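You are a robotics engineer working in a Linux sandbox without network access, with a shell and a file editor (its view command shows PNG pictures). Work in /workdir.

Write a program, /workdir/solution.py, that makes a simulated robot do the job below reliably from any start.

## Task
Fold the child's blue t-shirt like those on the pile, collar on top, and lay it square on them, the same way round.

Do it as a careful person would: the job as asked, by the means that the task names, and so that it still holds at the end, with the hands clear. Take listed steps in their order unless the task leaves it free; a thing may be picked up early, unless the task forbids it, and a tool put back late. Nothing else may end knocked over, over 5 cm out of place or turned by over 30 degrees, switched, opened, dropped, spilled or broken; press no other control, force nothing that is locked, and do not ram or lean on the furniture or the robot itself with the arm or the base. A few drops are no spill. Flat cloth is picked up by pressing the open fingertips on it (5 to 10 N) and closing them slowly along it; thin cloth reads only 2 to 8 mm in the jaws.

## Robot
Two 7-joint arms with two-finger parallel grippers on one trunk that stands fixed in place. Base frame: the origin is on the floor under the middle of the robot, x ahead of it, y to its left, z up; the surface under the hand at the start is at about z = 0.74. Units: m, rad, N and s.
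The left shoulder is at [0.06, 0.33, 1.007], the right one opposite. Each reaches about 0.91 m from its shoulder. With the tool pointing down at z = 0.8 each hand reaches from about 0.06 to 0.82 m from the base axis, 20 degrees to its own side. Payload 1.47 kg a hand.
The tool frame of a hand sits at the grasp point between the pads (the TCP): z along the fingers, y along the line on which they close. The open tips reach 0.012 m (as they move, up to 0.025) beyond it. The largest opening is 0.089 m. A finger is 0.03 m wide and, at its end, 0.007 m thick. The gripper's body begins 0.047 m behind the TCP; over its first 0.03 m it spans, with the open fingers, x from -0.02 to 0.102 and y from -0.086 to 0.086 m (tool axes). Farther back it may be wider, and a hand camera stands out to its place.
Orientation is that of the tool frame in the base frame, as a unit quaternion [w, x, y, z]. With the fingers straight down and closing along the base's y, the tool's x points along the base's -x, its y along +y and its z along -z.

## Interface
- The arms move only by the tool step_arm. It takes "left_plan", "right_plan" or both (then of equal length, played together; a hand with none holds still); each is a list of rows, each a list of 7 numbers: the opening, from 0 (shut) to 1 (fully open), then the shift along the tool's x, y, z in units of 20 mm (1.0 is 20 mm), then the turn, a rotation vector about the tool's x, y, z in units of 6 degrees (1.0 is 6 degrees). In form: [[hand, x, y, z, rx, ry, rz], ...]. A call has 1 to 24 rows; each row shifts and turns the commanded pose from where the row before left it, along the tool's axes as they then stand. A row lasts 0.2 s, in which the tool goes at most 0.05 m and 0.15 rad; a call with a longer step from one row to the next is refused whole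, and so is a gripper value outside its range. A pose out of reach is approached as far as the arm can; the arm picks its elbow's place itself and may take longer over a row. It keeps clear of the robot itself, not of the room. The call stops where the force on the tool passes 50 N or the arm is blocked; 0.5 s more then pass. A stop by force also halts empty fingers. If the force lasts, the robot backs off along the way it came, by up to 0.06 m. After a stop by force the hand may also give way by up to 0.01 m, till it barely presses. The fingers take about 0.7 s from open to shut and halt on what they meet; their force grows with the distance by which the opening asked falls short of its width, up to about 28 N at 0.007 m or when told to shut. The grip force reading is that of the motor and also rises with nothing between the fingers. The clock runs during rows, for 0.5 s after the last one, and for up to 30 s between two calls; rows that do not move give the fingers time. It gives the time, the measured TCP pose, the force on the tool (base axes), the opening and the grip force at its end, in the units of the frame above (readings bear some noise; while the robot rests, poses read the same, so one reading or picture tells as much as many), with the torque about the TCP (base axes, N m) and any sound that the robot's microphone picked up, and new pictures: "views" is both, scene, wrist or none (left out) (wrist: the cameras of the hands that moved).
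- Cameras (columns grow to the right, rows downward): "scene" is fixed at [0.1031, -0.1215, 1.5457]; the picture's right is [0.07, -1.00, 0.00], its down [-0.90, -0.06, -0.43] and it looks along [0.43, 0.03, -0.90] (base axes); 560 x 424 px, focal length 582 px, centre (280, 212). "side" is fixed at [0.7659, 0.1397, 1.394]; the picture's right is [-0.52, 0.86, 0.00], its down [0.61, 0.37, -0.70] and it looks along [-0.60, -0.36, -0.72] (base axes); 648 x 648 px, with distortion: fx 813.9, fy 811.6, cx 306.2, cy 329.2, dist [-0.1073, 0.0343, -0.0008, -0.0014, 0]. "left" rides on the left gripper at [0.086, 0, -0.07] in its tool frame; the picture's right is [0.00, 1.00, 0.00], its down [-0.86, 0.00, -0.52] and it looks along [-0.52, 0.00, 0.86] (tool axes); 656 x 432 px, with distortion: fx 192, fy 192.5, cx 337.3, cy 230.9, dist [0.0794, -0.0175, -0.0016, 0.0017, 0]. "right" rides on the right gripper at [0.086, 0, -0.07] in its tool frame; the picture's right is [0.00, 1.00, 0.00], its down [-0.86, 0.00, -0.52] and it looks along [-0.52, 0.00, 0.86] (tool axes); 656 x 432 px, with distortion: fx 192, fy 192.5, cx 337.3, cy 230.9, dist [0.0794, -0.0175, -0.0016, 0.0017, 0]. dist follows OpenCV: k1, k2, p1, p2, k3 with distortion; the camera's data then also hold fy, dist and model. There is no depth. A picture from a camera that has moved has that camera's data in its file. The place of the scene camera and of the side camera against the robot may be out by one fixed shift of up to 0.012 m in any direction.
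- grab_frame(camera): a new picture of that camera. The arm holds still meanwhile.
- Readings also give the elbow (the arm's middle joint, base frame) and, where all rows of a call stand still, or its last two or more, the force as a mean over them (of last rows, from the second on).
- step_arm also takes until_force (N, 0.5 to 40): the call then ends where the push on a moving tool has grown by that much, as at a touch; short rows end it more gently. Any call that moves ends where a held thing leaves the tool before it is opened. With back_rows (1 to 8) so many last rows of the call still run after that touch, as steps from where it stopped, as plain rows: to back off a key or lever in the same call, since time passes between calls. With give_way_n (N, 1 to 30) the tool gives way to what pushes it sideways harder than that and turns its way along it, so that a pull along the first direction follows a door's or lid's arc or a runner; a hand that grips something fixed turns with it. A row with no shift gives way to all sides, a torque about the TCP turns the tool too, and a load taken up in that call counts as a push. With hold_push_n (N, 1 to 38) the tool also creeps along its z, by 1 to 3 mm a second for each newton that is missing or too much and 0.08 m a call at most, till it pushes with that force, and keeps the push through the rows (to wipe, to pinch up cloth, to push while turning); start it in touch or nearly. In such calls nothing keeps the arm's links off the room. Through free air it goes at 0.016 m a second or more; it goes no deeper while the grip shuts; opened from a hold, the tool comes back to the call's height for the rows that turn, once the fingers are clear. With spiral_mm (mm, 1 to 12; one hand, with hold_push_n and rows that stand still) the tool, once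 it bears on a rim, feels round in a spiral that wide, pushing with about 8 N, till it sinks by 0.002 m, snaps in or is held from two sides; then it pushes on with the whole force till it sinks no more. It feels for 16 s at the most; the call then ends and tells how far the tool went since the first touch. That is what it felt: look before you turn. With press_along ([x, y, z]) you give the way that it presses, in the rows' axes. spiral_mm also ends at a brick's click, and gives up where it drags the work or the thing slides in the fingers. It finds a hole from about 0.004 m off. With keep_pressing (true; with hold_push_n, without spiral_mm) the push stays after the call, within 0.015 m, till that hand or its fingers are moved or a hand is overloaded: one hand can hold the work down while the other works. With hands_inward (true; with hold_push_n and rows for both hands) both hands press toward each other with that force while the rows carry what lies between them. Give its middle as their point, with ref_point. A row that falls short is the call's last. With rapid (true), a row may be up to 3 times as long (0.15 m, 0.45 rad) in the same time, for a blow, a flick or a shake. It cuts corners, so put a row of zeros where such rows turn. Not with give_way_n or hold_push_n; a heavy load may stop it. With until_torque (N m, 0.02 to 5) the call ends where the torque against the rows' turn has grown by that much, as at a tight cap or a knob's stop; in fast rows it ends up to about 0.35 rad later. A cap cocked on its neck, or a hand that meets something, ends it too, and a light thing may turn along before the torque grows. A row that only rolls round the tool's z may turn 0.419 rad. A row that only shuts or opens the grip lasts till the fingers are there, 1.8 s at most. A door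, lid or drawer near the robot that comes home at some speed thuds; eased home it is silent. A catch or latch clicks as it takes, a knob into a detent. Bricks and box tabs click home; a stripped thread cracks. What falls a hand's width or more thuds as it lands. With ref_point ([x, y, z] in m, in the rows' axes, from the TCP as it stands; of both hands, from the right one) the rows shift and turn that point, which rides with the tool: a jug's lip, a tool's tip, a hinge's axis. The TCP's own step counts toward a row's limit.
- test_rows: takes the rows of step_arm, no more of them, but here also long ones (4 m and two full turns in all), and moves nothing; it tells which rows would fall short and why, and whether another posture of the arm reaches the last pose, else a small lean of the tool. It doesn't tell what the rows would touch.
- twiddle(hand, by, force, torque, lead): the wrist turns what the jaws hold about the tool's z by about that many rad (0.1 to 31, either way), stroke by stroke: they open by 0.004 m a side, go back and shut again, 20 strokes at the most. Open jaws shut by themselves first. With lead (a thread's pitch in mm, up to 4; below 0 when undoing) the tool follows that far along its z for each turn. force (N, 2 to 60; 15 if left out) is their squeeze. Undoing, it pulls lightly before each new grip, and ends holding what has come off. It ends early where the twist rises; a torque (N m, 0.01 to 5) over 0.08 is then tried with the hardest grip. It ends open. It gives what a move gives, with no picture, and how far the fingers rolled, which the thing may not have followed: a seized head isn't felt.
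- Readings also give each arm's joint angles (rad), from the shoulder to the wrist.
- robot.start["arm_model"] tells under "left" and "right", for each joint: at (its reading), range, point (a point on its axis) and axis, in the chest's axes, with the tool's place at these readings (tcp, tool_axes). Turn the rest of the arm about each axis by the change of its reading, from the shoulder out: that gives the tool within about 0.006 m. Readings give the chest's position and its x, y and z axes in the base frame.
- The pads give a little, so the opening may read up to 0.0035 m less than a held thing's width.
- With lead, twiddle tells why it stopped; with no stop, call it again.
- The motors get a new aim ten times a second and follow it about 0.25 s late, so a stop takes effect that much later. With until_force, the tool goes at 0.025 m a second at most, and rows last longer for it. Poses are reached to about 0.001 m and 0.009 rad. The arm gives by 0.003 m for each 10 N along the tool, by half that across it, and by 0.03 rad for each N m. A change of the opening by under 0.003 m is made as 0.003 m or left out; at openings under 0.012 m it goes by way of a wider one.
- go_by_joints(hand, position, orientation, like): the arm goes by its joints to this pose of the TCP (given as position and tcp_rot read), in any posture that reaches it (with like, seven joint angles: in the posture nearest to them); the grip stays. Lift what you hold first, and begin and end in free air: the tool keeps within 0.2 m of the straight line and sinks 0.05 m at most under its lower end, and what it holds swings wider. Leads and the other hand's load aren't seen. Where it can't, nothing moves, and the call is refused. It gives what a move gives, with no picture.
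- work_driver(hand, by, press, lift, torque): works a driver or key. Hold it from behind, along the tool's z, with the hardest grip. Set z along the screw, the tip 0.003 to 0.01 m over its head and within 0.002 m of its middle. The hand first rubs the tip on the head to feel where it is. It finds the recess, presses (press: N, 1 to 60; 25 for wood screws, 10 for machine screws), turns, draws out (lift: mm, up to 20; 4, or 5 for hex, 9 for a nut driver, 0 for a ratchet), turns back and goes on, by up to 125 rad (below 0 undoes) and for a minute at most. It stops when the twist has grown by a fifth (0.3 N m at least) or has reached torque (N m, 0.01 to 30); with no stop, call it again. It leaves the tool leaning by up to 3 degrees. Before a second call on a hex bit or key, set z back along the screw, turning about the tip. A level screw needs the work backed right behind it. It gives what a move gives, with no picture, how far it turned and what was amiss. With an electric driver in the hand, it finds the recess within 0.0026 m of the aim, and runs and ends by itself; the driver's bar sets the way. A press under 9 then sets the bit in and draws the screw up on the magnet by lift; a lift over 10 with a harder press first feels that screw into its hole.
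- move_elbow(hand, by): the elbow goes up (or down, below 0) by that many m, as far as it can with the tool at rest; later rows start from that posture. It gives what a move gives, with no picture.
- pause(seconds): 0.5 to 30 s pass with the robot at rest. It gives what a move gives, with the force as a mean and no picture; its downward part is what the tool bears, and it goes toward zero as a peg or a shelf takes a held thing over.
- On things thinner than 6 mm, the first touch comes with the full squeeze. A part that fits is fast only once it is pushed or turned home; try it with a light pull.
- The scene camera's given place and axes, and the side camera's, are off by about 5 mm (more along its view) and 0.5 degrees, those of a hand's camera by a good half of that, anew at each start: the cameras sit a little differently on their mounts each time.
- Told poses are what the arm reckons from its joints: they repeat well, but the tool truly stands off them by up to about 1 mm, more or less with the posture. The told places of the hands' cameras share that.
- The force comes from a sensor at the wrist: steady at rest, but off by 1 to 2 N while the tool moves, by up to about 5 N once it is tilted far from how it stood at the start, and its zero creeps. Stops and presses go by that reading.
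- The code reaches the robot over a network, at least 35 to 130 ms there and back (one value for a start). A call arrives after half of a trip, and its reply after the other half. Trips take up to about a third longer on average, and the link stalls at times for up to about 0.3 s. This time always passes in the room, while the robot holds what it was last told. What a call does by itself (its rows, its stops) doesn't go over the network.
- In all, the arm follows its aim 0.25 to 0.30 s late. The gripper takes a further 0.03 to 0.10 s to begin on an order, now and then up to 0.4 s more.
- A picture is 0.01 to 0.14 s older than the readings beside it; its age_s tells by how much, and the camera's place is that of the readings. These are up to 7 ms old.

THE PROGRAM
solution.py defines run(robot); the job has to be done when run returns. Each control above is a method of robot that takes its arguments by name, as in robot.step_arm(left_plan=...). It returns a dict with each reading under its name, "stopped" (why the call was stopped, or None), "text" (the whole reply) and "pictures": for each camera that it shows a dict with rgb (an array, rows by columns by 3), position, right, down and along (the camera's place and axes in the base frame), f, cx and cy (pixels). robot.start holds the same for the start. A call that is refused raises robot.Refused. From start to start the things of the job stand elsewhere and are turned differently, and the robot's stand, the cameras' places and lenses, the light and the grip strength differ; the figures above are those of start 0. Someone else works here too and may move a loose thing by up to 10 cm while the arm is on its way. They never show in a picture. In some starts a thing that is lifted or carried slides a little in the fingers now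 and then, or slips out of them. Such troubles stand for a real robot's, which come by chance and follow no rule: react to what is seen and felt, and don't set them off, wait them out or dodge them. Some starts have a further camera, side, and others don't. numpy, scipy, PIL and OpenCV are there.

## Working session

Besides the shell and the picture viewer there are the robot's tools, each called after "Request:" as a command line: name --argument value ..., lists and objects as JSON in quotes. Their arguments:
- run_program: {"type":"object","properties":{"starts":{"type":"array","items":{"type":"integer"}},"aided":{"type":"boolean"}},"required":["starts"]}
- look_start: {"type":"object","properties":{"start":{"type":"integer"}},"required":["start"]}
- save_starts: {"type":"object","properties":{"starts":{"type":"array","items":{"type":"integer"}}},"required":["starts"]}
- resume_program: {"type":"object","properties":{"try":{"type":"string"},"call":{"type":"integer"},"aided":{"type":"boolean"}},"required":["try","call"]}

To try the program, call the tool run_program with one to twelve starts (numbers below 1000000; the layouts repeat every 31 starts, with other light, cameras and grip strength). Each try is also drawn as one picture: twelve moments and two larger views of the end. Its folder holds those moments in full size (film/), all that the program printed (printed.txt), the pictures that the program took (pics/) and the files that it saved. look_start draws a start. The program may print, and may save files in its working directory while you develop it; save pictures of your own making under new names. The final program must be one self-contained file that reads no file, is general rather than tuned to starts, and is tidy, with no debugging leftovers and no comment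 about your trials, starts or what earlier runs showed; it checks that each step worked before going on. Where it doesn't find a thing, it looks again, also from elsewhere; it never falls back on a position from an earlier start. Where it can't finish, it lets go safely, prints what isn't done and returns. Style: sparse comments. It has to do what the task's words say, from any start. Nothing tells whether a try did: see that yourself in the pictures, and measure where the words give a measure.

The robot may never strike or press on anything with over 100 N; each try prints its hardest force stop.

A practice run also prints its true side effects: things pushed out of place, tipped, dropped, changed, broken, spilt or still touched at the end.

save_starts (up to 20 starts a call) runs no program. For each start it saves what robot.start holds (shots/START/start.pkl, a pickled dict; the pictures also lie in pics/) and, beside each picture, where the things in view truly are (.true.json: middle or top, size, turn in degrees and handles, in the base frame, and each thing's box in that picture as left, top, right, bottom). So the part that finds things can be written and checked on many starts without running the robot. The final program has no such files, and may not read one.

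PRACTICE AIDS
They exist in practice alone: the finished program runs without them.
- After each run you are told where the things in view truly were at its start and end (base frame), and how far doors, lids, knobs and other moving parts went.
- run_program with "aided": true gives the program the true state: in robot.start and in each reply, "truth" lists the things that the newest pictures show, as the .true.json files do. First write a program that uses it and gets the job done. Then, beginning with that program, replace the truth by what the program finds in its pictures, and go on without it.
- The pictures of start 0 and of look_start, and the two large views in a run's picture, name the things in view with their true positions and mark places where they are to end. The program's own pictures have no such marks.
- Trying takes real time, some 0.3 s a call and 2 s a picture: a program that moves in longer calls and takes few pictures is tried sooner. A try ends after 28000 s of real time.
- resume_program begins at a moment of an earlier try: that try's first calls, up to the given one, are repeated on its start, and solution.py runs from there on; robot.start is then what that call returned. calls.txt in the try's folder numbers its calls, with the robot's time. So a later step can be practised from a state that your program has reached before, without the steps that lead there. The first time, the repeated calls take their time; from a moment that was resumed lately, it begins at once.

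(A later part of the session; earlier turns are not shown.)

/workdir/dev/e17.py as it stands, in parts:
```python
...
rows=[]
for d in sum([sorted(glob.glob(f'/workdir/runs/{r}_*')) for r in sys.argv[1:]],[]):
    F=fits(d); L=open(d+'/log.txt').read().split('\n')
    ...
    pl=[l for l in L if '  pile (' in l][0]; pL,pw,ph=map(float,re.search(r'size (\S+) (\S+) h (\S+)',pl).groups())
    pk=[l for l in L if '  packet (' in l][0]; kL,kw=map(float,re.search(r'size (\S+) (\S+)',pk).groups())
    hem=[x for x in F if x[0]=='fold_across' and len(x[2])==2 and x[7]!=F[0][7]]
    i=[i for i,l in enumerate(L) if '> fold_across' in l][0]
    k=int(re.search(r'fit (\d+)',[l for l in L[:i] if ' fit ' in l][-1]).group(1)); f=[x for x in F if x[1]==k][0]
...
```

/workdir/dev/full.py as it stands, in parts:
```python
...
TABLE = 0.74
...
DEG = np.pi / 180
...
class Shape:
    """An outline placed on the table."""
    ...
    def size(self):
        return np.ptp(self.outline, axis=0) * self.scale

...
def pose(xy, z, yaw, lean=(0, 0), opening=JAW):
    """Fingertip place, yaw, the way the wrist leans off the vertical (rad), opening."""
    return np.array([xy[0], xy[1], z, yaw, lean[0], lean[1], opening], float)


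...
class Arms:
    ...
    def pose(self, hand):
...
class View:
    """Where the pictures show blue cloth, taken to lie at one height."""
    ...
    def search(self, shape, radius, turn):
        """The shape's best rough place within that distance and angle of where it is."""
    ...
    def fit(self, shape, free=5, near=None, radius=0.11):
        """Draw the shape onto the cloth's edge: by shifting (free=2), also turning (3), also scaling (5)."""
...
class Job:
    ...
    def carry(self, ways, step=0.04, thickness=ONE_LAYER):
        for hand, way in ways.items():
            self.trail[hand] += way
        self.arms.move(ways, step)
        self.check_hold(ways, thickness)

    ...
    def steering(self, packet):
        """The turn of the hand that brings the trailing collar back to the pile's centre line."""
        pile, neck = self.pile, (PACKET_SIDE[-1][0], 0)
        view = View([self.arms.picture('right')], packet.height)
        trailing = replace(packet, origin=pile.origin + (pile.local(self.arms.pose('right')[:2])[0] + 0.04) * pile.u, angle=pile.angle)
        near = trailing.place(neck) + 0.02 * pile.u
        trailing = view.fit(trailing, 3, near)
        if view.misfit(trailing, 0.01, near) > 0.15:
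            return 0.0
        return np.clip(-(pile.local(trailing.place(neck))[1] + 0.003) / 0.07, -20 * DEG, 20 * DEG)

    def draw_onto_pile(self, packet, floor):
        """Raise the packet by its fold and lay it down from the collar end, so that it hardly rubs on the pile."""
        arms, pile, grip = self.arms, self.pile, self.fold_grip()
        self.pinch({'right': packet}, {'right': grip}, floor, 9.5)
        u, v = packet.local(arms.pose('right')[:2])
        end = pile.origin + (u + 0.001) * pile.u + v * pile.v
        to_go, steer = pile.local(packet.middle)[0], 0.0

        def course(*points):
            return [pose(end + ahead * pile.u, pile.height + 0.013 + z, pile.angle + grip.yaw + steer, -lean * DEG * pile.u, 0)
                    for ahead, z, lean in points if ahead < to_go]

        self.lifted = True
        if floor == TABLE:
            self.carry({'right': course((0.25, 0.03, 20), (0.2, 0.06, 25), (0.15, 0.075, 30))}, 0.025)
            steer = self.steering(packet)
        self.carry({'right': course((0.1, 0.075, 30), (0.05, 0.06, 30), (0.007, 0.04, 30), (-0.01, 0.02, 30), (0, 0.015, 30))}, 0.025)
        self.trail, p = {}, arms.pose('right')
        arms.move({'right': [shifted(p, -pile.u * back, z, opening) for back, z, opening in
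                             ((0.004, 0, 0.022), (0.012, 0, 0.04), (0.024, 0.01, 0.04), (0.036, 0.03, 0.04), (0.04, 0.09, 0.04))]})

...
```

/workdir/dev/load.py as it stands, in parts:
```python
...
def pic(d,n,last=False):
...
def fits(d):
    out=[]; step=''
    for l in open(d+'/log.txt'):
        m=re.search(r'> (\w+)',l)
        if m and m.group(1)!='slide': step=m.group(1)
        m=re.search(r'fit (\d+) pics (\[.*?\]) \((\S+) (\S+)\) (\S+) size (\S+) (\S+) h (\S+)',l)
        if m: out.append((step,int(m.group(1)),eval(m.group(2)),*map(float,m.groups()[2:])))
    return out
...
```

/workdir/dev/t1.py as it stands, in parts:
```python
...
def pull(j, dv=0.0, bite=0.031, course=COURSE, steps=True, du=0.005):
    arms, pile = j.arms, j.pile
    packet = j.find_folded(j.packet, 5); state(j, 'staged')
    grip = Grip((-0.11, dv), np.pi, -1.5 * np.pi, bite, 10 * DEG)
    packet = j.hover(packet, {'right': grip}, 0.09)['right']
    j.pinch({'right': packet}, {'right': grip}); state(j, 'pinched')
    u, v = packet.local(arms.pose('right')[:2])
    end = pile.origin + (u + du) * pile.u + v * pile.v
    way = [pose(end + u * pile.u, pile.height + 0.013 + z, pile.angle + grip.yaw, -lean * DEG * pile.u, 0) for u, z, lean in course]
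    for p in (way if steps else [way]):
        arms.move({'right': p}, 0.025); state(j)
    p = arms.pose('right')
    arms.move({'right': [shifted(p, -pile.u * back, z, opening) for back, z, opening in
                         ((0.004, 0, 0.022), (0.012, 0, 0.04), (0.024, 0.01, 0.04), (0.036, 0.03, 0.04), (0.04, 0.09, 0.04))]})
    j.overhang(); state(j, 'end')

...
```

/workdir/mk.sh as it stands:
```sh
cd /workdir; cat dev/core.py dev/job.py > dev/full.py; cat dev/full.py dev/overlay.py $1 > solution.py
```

View /workdir/out/m.png

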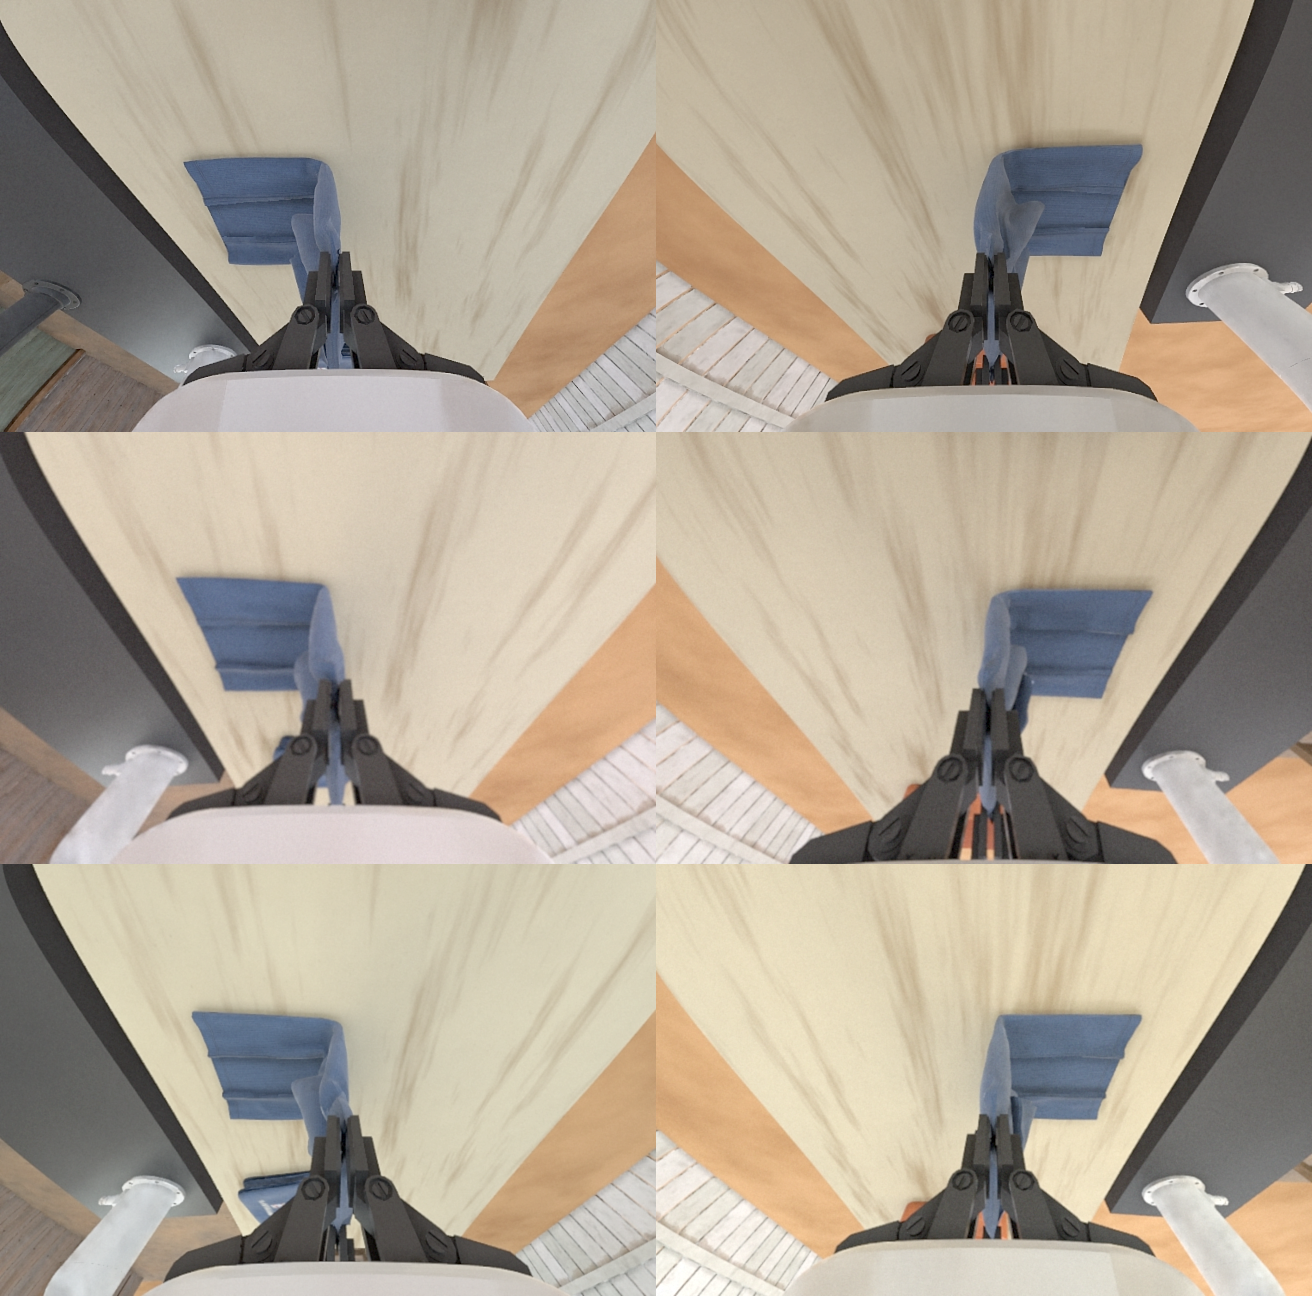

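```bash
cd /workdir/dev && cat > e18.py <<'E'
from load import *
for d in sum([sorted(glob.glob(f'/workdir/runs/{r}_*')) for r in sys.argv[1:]],[]):
    F=fits(d); L=open(d+'/log.txt').read().split('\n')
    pk=[l for l in L if '  packet (' in l][0]; kL,kw=map(float,re.search(r'size (\S+) (\S+)',pk).groups())
    i=[i for i,l in enumerate(L) if '> fold_across' in l][0]
    k=int(re.search(r'fit (\d+)',[l for l in L[:i] if ' fit ' in l][-1]).group(1)); f=[x for x in F if x[1]==k][0]
    shp=S.Shape(S.STRIP,np.array(f[3:5]),f[5]*S.DEG,np.array([f[6]/0.44,1]),0.742)
    ws=np.mean([S.View([pic(d,n)],0.744).fit(shp,5).size[1] for n in f[2]])
    W=np.array([re.findall(r' w (\S+)',l) for l in L[i:L.index(pk)] if ' call ' in l and 'w 0.00' in l],float)*1000
    print(d.split('/')[-1].ljust(13),'strip %.0f packet %.0f x %.0f  d %3.0f'%(ws*1000,kw*1000,kL*1000,(kw-ws)*1000),'L',W[:,0],'R',W[:,1])
E
python e18.py 043 048 052
```

```text
043_start55   strip 189 packet 190 x 221  d   1 L [4.4 3.9 3.9 3.9] R [7.6 3.9 3.9 4.4]
043_start57   strip 183 packet 186 x 216  d   3 L [6.  3.6 3.6 3.6] R [7.2 5.3 3.6 3.6]
043_start58   strip 187 packet 186 x 220  d  -1 L [7.6 6.9 6.4 7.1] R [7.1 3.9 3.9 3.9]
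043_start60   strip 189 packet 189 x 224  d  -0 L [6.7 6.7 6.5 6.7] R [6.5 5.5 5.5 6. ]
043_start62   strip 195 packet 196 x 222  d   1 L [6.4 4.8 4.4 4.8] R [6.  3.9 3.9 3.9]
043_start64   strip 189 packet 193 x 224  d   4 L [7.9 7.2 7.2 7.6] R [6.1 4.3 4.3 4.3]
043_start65   strip 191 packet 192 x 225  d   1 L [7.2 6.4 6.  6.8] R [6. 4. 4. 4.]
043_start69   strip 187 packet 188 x 220  d   1 L [6.8 6.5 5.9 6.5] R [6.8 6.5 4.  4.3]
043_start71   strip 186 packet 187 x 219  d   1 L [8.5 7.5 7.1 8.2] R [7.1 6.1 6.1 6.5]
043_start75   strip 190 packet 192 x 220  d   2 L [6.9 5.3 4.8 5.3] R [4.4 3.9 3.9 3.9]
043_start83   strip 187 packet 190 x 219  d   3 L [7.6 6.7 4.9 4.9] R [8.1 4.3 4.3 4.3]
043_start87   strip 190 packet 190 x 225  d   0 L [6.7 5.9 5.9 6.4] R [8.1 3.9 3.9 4.5]
048_start55   strip 185 packet 187 x 221  d   2 L [3.7 3.7 3.7 3.7] R [7.1 3.9 3.9 3.9]
048_start60   strip 189 packet 189 x 223  d   0 L [7.3 6.7 6.5 6.7] R [6.7 5.5 5.5 6. ]
048_start62   strip 196 packet 194 x 220  d  -2 L [4.8 4.4 4.4 4.4] R [3.9 3.7 3.7 3.9]
048_start64   strip 189 packet 191 x 224  d   2 L [6.1 4.3 4.3 4.3] R [6.1 4.7 3.2 3.6]
048_start67   strip 184 packet 183 x 219  d  -1 L [7.5 3.9 3.9 3.9] R [7.5 6.  4.5 4.5]
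048_start68   strip 196 packet 197 x 221  d   1 L [7.9 7.2 4.3 4.8] R [7.9 4.  4.  4. ]
048_start69   strip 187 packet 192 x 221  d   5 L [7.6 6.8 6.8 7.2] R [6.8 3.6 3.6 4. ]
048_start70   strip 193 packet 194 x 219  d   1 L [6.8 5.4 4.1 4.1] R [7.5 4.1 4.1 4.1]
048_start72   strip 188 packet 188 x 218  d   0 L [3.9 3.6 3.6 3.6] R [6.5 3.9 3.9 4.4]
048_start73   strip 186 packet 189 x 219  d   3 L [6.5 4.3 4.3 4.3] R [6.5 5.3 5.3 5.6]
048_start74   strip 188 packet 188 x 226  d   0 L [4.7 4.4 3.9 4.4] R [4.4 3.9 3.9 4.4]
048_start76   strip 187 packet 186 x 218  d  -1 L [6.2 6.2 6.2 6.2] R [5.9 5.1 5.1 5.5]
052_start100  strip 195 packet 209 x 219  d  14 L [5.9 4.9 4.9 4.9] R [3.6 3.6 3.6 3.6]
052_start101  strip 188 packet 196 x 223  d   8 L [3.6 3.6 3.2 3.6] R [4.3 4.1 4.1 4.3]
052_start102  strip 187 packet 189 x 221  d   2 L [8.1 7.2 6.9 7.2] R [7.2 5.7 5.7 6. ]
052_start103  strip 191 packet 194 x 224  d   3 L [6.  5.5 5.5 5.5] R [4.8 4.3 4.3 4.3]
052_start104  strip 187 packet 186 x 221  d  -1 L [7.5 4.1 4.1 4.1] R [7.5 4.1 4.1 4.1]
052_start105  strip 192 packet 191 x 226  d  -1 L [6.7 6.1 5.6 6.4] R [6.7 5.6 5.6 6.1]
052_start106  strip 187 packet 185 x 223  d  -2 L [7.5 7.3 7.3 7.5] R [7.5 4.  4.  4. ]
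052_start107  strip 193 packet 190 x 219  d  -3 L [7.3 5.9 5.9 6.4] R [4.4 4.  4.  4. ]
052_start108  strip 199 packet 205 x 230  d   6 L [6.5 5.6 5.6 5.9] R [6.8 5.6 3.7 3.7]
052_start109  strip 187 packet 188 x 222  d   1 L [7.1 5.9 4.7 5.3] R [6.5 5.3 4.7 5.3]
052_start110  strip 188 packet 188 x 220  d  -0 L [6.8 5.6 3.6 4. ] R [6.4 5.6 5.6 6. ]
052_start111  strip 188 packet 193 x 220  d   5 L [4.8 4.5 4.5 4.5] R [6.4 4.5 4.5 4.5]
```

```bash
cd /workdir && python - <<'E'
s=open('dev/job.py').read()
s=s.replace("[1] + 0.003) / 0.07,","[1] + 0.005) / 0.085,")
s=s.replace("(u + 0.001) * pile.u","u * pile.u")
old=s[s.index("        def course(*points):"):s.index("        self.trail, p = {}, arms.pose('right')")]
new='''        def course(lean, *points):
            return [pose(end + ahead * pile.u, pile.height + z, pile.angle + grip.yaw + turn, -lean * DEG * pile.u, 0)
                    for ahead, z, turn in points if ahead < to_go]

'''
new='''        def course(*points):
            return [pose(end + ahead * pile.u, pile.height + z, pile.angle + grip.yaw + turn, -lean * DEG * pile.u, 0)
                    for ahead, z, lean, turn in points if ahead < to_go]

        self.lifted = True
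        if floor == TABLE:
            self.carry({'right': course((0.25, 0.043, 20, 0), (0.2, 0.073, 25, 0), (0.15, 0.088, 30, 0))}, 0.025)
            steer = self.steering(packet)
        self.carry({'right': course((0.1, 0.088, 30, steer), (0.05, 0.073, 30, steer), (0.007, 0.053, 30, steer),
                                    (-0.01, 0.033, 30, steer / 2), (0, 0.028, 30, 0))}, 0.025)
'''
s=s.replace(old,new)
open('dev/job.py','w').write(s)
E
sh mk.sh && python dev/mock.py dev/full.py 0 1 2 | tail -5
```

```text
0 t129 j7 2.5 lean fold_sr:6 fold_sl:6 slide:0 find_s:0 fold_a:10 slideP:0 draw_o:23 gap fold_a:31 :37 
1 t113 j7 2.5 lean fold_sr:6 fold_sl:6 fold_a:10 slideP:0 draw_o:30 gap fold_a:31 :37 
2 t125 j7 2.5 lean fold_sr:6 fold_sl:6 slide:0 find_s:0 fold_a:10 slideP:0 draw_o:30 gap fold_a:31 :37 
```

Request:
run_program --starts '[100,108,111,101,68,62,77,78,79,80,81,82]' --aided true

```text
start 100: the program ran to its end; ended at 157 s after 98 calls; force stops 0; side effects: none; picture: runs/056_start100/film.png
truly, at the start (base frame, m): small blue t-shirt middle [0.478, 0.073, 0.742], its own corners (two of the hem, then the upper outer ends) [[0.223, -0.054, 0.742], [0.276, 0.274, 0.742], [0.632, 0.304, 0.743], [0.551, -0.194, 0.743]], the middle of its top edge [0.678, 0.041, 0.742], 100% lying open; folded blue t-shirt middle [0.376, -0.437, 0.771], turned -110.0 degrees; folded blue t-shirt middle [0.385, -0.434, 0.75], turned -113.0 degrees
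truly, at the end (base frame, m): small blue t-shirt middle [0.362, -0.433, 0.794], its own corners (two of the hem, then the upper outer ends) [[0.456, -0.448, 0.791], [0.439, -0.482, 0.791], [0.402, -0.437, 0.786], [0.361, -0.492, 0.796]], the middle of its top edge [0.467, -0.468, 0.783], 26% lying open; folded blue t-shirt middle [0.376, -0.437, 0.771], turned -110.0 degrees; folded blue t-shirt middle [0.385, -0.434, 0.75], turned -113.0 degrees; wash basket middle [0.62, 0.56, 0.782], turned -90.0 degrees

start 108: the program ran to its end; ended at 178 s after 108 calls; force stops 0; side effects: none; picture: runs/056_start108/film.png
truly, at the start (base frame, m): small blue t-shirt middle [0.503, 0.084, 0.742], its own corners (two of the hem, then the upper outer ends) [[0.285, -0.099, 0.742], [0.259, 0.233, 0.742], [0.598, 0.345, 0.743], [0.637, -0.158, 0.743]], the middle of its top edge [0.705, 0.1, 0.742], 100% lying open; folded blue t-shirt middle [0.454, -0.351, 0.771], turned -100.0 degrees; folded blue t-shirt middle [0.464, -0.354, 0.75], turned -102.0 degrees
truly, at the end (base frame, m): small blue t-shirt middle [0.444, -0.351, 0.795], its own corners (two of the hem, then the upper outer ends) [[0.538, -0.348, 0.791], [0.518, -0.399, 0.79], [0.487, -0.349, 0.786], [0.457, -0.409, 0.795]], the middle of its top edge [0.552, -0.379, 0.783], 26% lying open; folded blue t-shirt middle [0.454, -0.351, 0.771], turned -100.0 degrees; folded blue t-shirt middle [0.464, -0.354, 0.75], turned -102.0 degrees

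start 111: the program ran to its end; ended at 165 s after 107 calls; force stops 0; side effects: none; picture: runs/056_start111/film.png
truly, at the start (base frame, m): small blue t-shirt middle [0.484, 0.046, 0.742], its own corners (two of the hem, then the upper outer ends) [[0.288, -0.161, 0.742], [0.225, 0.166, 0.742], [0.549, 0.316, 0.743], [0.645, -0.18, 0.743]], the middle of its top edge [0.683, 0.085, 0.742], 100% lying open; folded blue t-shirt middle [0.341, -0.43, 0.771], turned -87.0 degrees; folded blue t-shirt middle [0.352, -0.425, 0.75], turned -90.0 degrees
truly, at the end (base frame, m): small blue t-shirt middle [0.335, -0.424, 0.794], its own corners (two of the hem, then the upper outer ends) [[0.418, -0.379, 0.791], [0.429, -0.439, 0.792], [0.371, -0.365, 0.792], [0.371, -0.468, 0.795]], the middle of its top edge [0.445, -0.412, 0.783], 26% lying open; folded blue t-shirt middle [0.341, -0.43, 0.771], turned -87.0 degrees; folded blue t-shirt middle [0.352, -0.425, 0.75], turned -90.0 degrees; wash basket middle [0.62, 0.56, 0.782], turned -90.0 degrees

start 101: the program ran to its end; ended at 171 s after 107 calls; force stops 0; side effects: none; picture: runs/056_start101/film.png
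truly, at the start (base frame, m): small blue t-shirt middle [0.49, 0.008, 0.742], its own corners (two of the hem, then the upper outer ends) [[0.265, -0.167, 0.742], [0.252, 0.165, 0.742], [0.595, 0.265, 0.743], [0.615, -0.239, 0.743]], the middle of its top edge [0.693, 0.017, 0.742], 100% lying open; folded blue t-shirt middle [0.37, -0.38, 0.771], turned -87.0 degrees; folded blue t-shirt middle [0.381, -0.375, 0.75], turned -90.0 degrees
truly, at the end (base frame, m): small blue t-shirt middle [0.368, -0.376, 0.794], its own corners (two of the hem, then the upper outer ends) [[0.454, -0.328, 0.792], [0.459, -0.38, 0.792], [0.398, -0.33, 0.793], [0.402, -0.419, 0.794]], the middle of its top edge [0.479, -0.36, 0.783], 27% lying open; folded blue t-shirt middle [0.37, -0.38, 0.771], turned -87.0 degrees; folded blue t-shirt middle [0.381, -0.375, 0.75], turned -90.0 degrees; wash basket middle [0.62, 0.56, 0.782], turned -90.0 degrees

start 68: the program ran to its end; ended at 131 s after 106 calls; force stops 0; side effects: none; picture: runs/056_start68/film.png
truly, at the start (base frame, m): small blue t-shirt middle [0.501, 0.053, 0.742], its own corners (two of the hem, then the upper outer ends) [[0.255, -0.091, 0.742], [0.286, 0.24, 0.742], [0.639, 0.293, 0.743], [0.591, -0.21, 0.743]], the middle of its top edge [0.703, 0.033, 0.742], 100% lying open; folded blue t-shirt middle [0.417, -0.432, 0.771], turned -79.0 degrees; folded blue t-shirt middle [0.428, -0.42, 0.75], turned -82.0 degrees; wash basket middle [0.62, 0.56, 0.782], turned -90.0 degrees
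truly, at the end (base frame, m): small blue t-shirt middle [0.496, 0.049, 0.746], its own corners (two of the hem, then the upper outer ends) [[0.266, 0.04, 0.757], [0.279, 0.087, 0.75], [0.606, -0.027, 0.757], [0.605, 0.104, 0.755]], the middle of its top edge [0.697, 0.032, 0.742], 52% lying open; folded blue t-shirt middle [0.417, -0.432, 0.771], turned -79.0 degrees; folded blue t-shirt middle [0.428, -0.42, 0.75], turned -82.0 degrees
Looking again: the shirt does not lie as it should
Looking again: the shirt does not lie as it should
Looking again: the shirt does not lie as it should
Looking again: the shirt does not lie as it should
Looking again: the shirt does not lie as it should
Looking again: the shirt does not lie as it should
Not done: folding the shirt

start 62: the program ran to its end; ended at 171 s after 106 calls; force stops 0; side effects: none; picture: runs/056_start62/film.png
truly, at the start (base frame, m): small blue t-shirt middle [0.481, -0.068, 0.742], its own corners (two of the hem, then the upper outer ends) [[0.235, -0.212, 0.742], [0.266, 0.119, 0.742], [0.619, 0.172, 0.743], [0.572, -0.33, 0.743]], the middle of its top edge [0.683, -0.087, 0.742], 100% lying open; folded blue t-shirt middle [0.36, -0.483, 0.771], turned -100.0 degrees; folded blue t-shirt middle [0.37, -0.486, 0.75], turned -103.0 degrees
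truly, at the end (base frame, m): small blue t-shirt middle [0.35, -0.475, 0.793], its own corners (two of the hem, then the upper outer ends) [[0.447, -0.454, 0.791], [0.433, -0.526, 0.791], [0.4, -0.45, 0.792], [0.37, -0.529, 0.795]], the middle of its top edge [0.461, -0.494, 0.783], 28% lying open; folded blue t-shirt middle [0.36, -0.483, 0.771], turned -100.0 degrees; folded blue t-shirt middle [0.37, -0.486, 0.75], turned -103.0 degrees

start 77: the program ran to its end; ended at 168 s after 106 calls; force stops 0; side effects: none; picture: runs/056_start77/film.png
truly, at the start (base frame, m): small blue t-shirt middle [0.503, 0.084, 0.742], its own corners (two of the hem, then the upper outer ends) [[0.285, -0.099, 0.742], [0.259, 0.233, 0.742], [0.598, 0.345, 0.743], [0.637, -0.158, 0.743]], the middle of its top edge [0.705, 0.1, 0.742], 100% lying open; folded blue t-shirt middle [0.454, -0.351, 0.771], turned -100.0 degrees; folded blue t-shirt middle [0.464, -0.354, 0.75], turned -102.0 degrees
truly, at the end (base frame, m): small blue t-shirt middle [0.447, -0.353, 0.794], its own corners (two of the hem, then the upper outer ends) [[0.548, -0.34, 0.792], [0.529, -0.407, 0.792], [0.482, -0.425, 0.791], [0.5, -0.326, 0.794]], the middle of its top edge [0.556, -0.376, 0.783], 27% lying open; folded blue t-shirt middle [0.454, -0.351, 0.771], turned -100.0 degrees; folded blue t-shirt middle [0.464, -0.354, 0.75], turned -102.0 degrees

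start 78: the program ran to its end; ended at 151 s after 96 calls; force stops 0; side effects: none; picture: runs/056_start78/film.png
truly, at the start (base frame, m): small blue t-shirt middle [0.481, 0.073, 0.742], its own corners (two of the hem, then the upper outer ends) [[0.234, -0.07, 0.742], [0.267, 0.261, 0.742], [0.62, 0.312, 0.743], [0.57, -0.19, 0.743]], the middle of its top edge [0.683, 0.053, 0.742], 100% lying open; folded blue t-shirt middle [0.449, -0.4, 0.771], turned -81.0 degrees; folded blue t-shirt middle [0.461, -0.389, 0.75], turned -84.0 degrees; wash basket middle [0.62, 0.56, 0.782], turned -90.0 degrees
truly, at the end (base frame, m): small blue t-shirt middle [0.456, -0.403, 0.794], its own corners (two of the hem, then the upper outer ends) [[0.537, -0.345, 0.791], [0.549, -0.424, 0.791], [0.498, -0.362, 0.791], [0.491, -0.438, 0.801]], the middle of its top edge [0.566, -0.386, 0.779], 27% lying open; folded blue t-shirt middle [0.449, -0.4, 0.771], turned -81.0 degrees; folded blue t-shirt middle [0.461, -0.389, 0.75], turned -84.0 degrees; wash basket middle [0.62, 0.56, 0.782], turned -90.0 degrees

start 79: the program ran to its end; ended at 182 s after 106 calls; force stops 0; side effects: none; picture: runs/056_start79/film.png
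truly, at the start (base frame, m): small blue t-shirt middle [0.491, 0.096, 0.742], its own corners (two of the hem, then the upper outer ends) [[0.286, -0.102, 0.742], [0.238, 0.227, 0.742], [0.568, 0.362, 0.743], [0.641, -0.137, 0.743]], the middle of its top edge [0.692, 0.125, 0.742], 100% lying open; folded blue t-shirt middle [0.414, -0.394, 0.771], turned -89.0 degrees; folded blue t-shirt middle [0.424, -0.39, 0.75], turned -91.0 degrees
truly, at the end (base frame, m): small blue t-shirt middle [0.408, -0.392, 0.794], its own corners (two of the hem, then the upper outer ends) [[0.499, -0.352, 0.794], [0.5, -0.415, 0.793], [0.443, -0.415, 0.789], [0.431, -0.442, 0.795]], the middle of its top edge [0.518, -0.384, 0.784], 26% lying open; folded blue t-shirt middle [0.413, -0.394, 0.771], turned -89.0 degrees; folded blue t-shirt middle [0.424, -0.39, 0.75], turned -91.0 degrees

start 80: the program ran to its end; ended at 179 s after 107 calls; force stops 0; side effects: none; picture: runs/056_start80/film.png
truly, at the start (base frame, m): small blue t-shirt middle [0.484, 0.046, 0.742], its own corners (two of the hem, then the upper outer ends) [[0.288, -0.161, 0.742], [0.225, 0.166, 0.742], [0.549, 0.316, 0.743], [0.645, -0.18, 0.743]], the middle of its top edge [0.683, 0.085, 0.742], 100% lying open; folded blue t-shirt middle [0.341, -0.43, 0.771], turned -87.0 degrees; folded blue t-shirt middle [0.352, -0.425, 0.75], turned -90.0 degrees
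truly, at the end (base frame, m): small blue t-shirt middle [0.332, -0.424, 0.794], its own corners (two of the hem, then the upper outer ends) [[0.417, -0.379, 0.791], [0.429, -0.442, 0.792], [0.368, -0.385, 0.797], [0.371, -0.472, 0.795]], the middle of its top edge [0.444, -0.415, 0.783], 26% lying open; folded blue t-shirt middle [0.341, -0.43, 0.771], turned -87.0 degrees; folded blue t-shirt middle [0.352, -0.425, 0.75], turned -90.0 degrees; wash basket middle [0.62, 0.56, 0.782], turned -90.0 degrees

start 81: the program ran to its end; ended at 166 s after 106 calls; force stops 0; side effects: none; picture: runs/056_start81/film.png
truly, at the start (base frame, m): small blue t-shirt middle [0.507, 0.056, 0.742], its own corners (two of the hem, then the upper outer ends) [[0.249, -0.065, 0.742], [0.31, 0.262, 0.742], [0.666, 0.283, 0.743], [0.574, -0.213, 0.743]], the middle of its top edge [0.706, 0.019, 0.742], 100% lying open; folded blue t-shirt middle [0.42, -0.441, 0.771], turned -100.0 degrees; folded blue t-shirt middle [0.43, -0.443, 0.75], turned -103.0 degrees
truly, at the end (base frame, m): small blue t-shirt middle [0.415, -0.443, 0.793], its own corners (two of the hem, then the upper outer ends) [[0.513, -0.418, 0.791], [0.499, -0.493, 0.791], [0.466, -0.419, 0.789], [0.432, -0.498, 0.795]], the middle of its top edge [0.525, -0.465, 0.783], 27% lying open; folded blue t-shirt middle [0.42, -0.441, 0.771], turned -100.0 degrees; folded blue t-shirt middle [0.43, -0.443, 0.75], turned -103.0 degrees; wash basket middle [0.62, 0.56, 0.782], turned -90.0 degrees

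start 82: the program ran to its end; ended at 158 s after 96 calls; force stops 0; side effects: none; picture: runs/056_start82/film.png
truly, at the start (base frame, m): small blue t-shirt middle [0.458, 0.01, 0.742], its own corners (two of the hem, then the upper outer ends) [[0.227, -0.157, 0.742], [0.226, 0.176, 0.742], [0.572, 0.263, 0.743], [0.574, -0.242, 0.743]], the middle of its top edge [0.661, 0.011, 0.742], 100% lying open; folded blue t-shirt middle [0.444, -0.388, 0.771], turned -82.0 degrees; folded blue t-shirt middle [0.456, -0.378, 0.75], turned -85.0 degrees
truly, at the end (base frame, m): small blue t-shirt middle [0.451, -0.389, 0.794], its own corners (two of the hem, then the upper outer ends) [[0.534, -0.34, 0.792], [0.539, -0.409, 0.79], [0.497, -0.353, 0.786], [0.494, -0.434, 0.798]], the middle of its top edge [0.562, -0.376, 0.782], 27% lying open; folded blue t-shirt middle [0.444, -0.388, 0.771], turned -82.0 degrees; folded blue t-shirt middle [0.456, -0.378, 0.75], turned -85.0 degrees
```

```bash
cd /workdir && python dev/meas.py 056; for d in runs/056_*; do echo $d $(grep -h -E 'steer|overhang|!!' $d/log.txt | cut -c8-| tr -s ' ') $(grep ' call ' $d/log.txt | tail -3 | sed -E 's/.* w 0.0([0-9]+).*/\1/' | tr '\n' '>'); cat $d/printed.txt; done; cd dev && python g3.py 056
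```

```text
62    strip hem 183 sh [-82, 92] own [-31, 40] top 26 | pack W 191 L 210 over 29 neckv  -6 top 38 | end -107,-84 -104, 95   92,-86   95, 92 neck 101,  7 top 36
68   
77    strip hem 176 sh [-89, 91] own [-28, 29] top 24 | pack W 187 L 214 over 26 neckv -10 top 35 | end -109,-80 -100, 94   88,-96   97, 86 neck 105, -7 top 33
78    strip hem 178 sh [-90, 92] own [-33, 28] top 25 | pack W 190 L 219 over 35 neckv  -8 top 32 | end  -97,-88  -97, 83  106,-95  111, 84 neck 118, -4 top 38
79    strip hem 179 sh [-88, 82] own [-30, 33] top 22 | pack W 186 L 211 over 27 neckv   4 top 33 | end  -96,-87 -111, 79  108,-75   86,104 neck 105,  8 top 40
80    strip hem 175 sh [-89, 88] own [-25, 29] top 23 | pack W 188 L 209 over 25 neckv   7 top 35 | end  -98,-85 -115, 84  103,-80   87,104 neck 104, 10 top 39
81    strip hem 183 sh [-89, 88] own [-31, 30] top 27 | pack W 189 L 217 over 31 neckv   3 top 33 | end -106,-86 -107, 82   98,-96   88, 95 neck 108, -5 top 38
82    strip hem 181 sh [-90, 92] own [-29, 26] top 23 | pack W 190 L 220 over 37 neckv  -0 top 31 | end  -96,-85  -96, 88  109,-93  111, 87 neck 119, -5 top 35
100   strip hem 169 sh [-82, 92] own [-20, 16] top 23 | pack W 178 L 214 over 25 neckv  -7 top 34 | end -118,-79 -109, 85   87,-91   89, 88 neck  96,  2 top 36
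101   strip hem 175 sh [-90, 87] own [-31, 17] top 25 | pack W 178 L 214 over 28 neckv   3 top 36 | end  -92,-84 -111, 81  111,-79   93,103 neck 110, 14 top 33
108   strip hem 176 sh [-89, 92] own [-29, 26] top 22 | pack W 178 L 215 over 32 neckv  -9 top 35 | end -118,-69  -94, 93   84,-103  105, 72 neck 101,-11 top 41
111   strip hem 178 sh [-88, 82] own [-29, 27] top 23 | pack W 177 L 210 over 28 neckv  11 top 37 | end  -96,-76 -115, 81  105,-80   80,109 neck 105, 13 top 37
runs/056_start100 steer -3.8 pic 34 before 5 true neck [213.0, 2.0] overhang -0.004 0.008 076>068>065>
runs/056_start101 steer 3.6 pic 38 before -5 true neck [211.0, -3.0] overhang 0.012 0.012 080>076>071>
runs/056_start108 steer -9.4 pic 38 before 1 true neck [204.0, -2.0] overhang 0.001 0.017 077>043>043>
runs/056_start111 steer 2.7 pic 38 before -2 true neck [212.0, -5.0] overhang 0.008 0.010 077>067>067>
runs/056_start62 steer -0.4 pic 38 before 2 true neck [222.0, -5.0] overhang 0.002 0.011 080>069>064>
runs/056_start68 !! find_shirt the shirt does not lie as it should !! find_shirt the shirt does not lie as it should !! find_shirt the shirt does not lie as it should !! find_shirt the shirt does not lie as it should !! find_shirt the shirt does not lie as it should !! find_shirt the shirt does not lie as it should 024>024>024>
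Looking again: the shirt does not lie as it should
Looking again: the shirt does not lie as it should
Looking again: the shirt does not lie as it should
Looking again: the shirt does not lie as it should
Looking again: the shirt does not lie as it should
Looking again: the shirt does not lie as it should
Not done: folding the shirt
runs/056_start77 steer -4.8 pic 38 before 5 true neck [229.0, 3.0] overhang 0.006 0.011 073>064>064>
runs/056_start78 steer -4.8 pic 34 before -1 true neck [231.0, 3.0] overhang 0.010 0.014 060>048>048>
runs/056_start79 steer 4.9 pic 38 before 2 true neck [212.0, -7.0] overhang 0.006 0.004 084>048>043>
runs/056_start80 steer 9.1 pic 38 before 13 true neck [201.0, -18.0] overhang 0.006 0.014 087>076>071>
runs/056_start81 steer 8.3 pic 38 before -1 true neck [219.0, -16.0] overhang 0.009 0.009 080>068>068>
runs/056_start82 steer -3.5 pic 34 before 3 true neck [237.0, -0.0] overhang 0.016 0.010 071>061>061>
```

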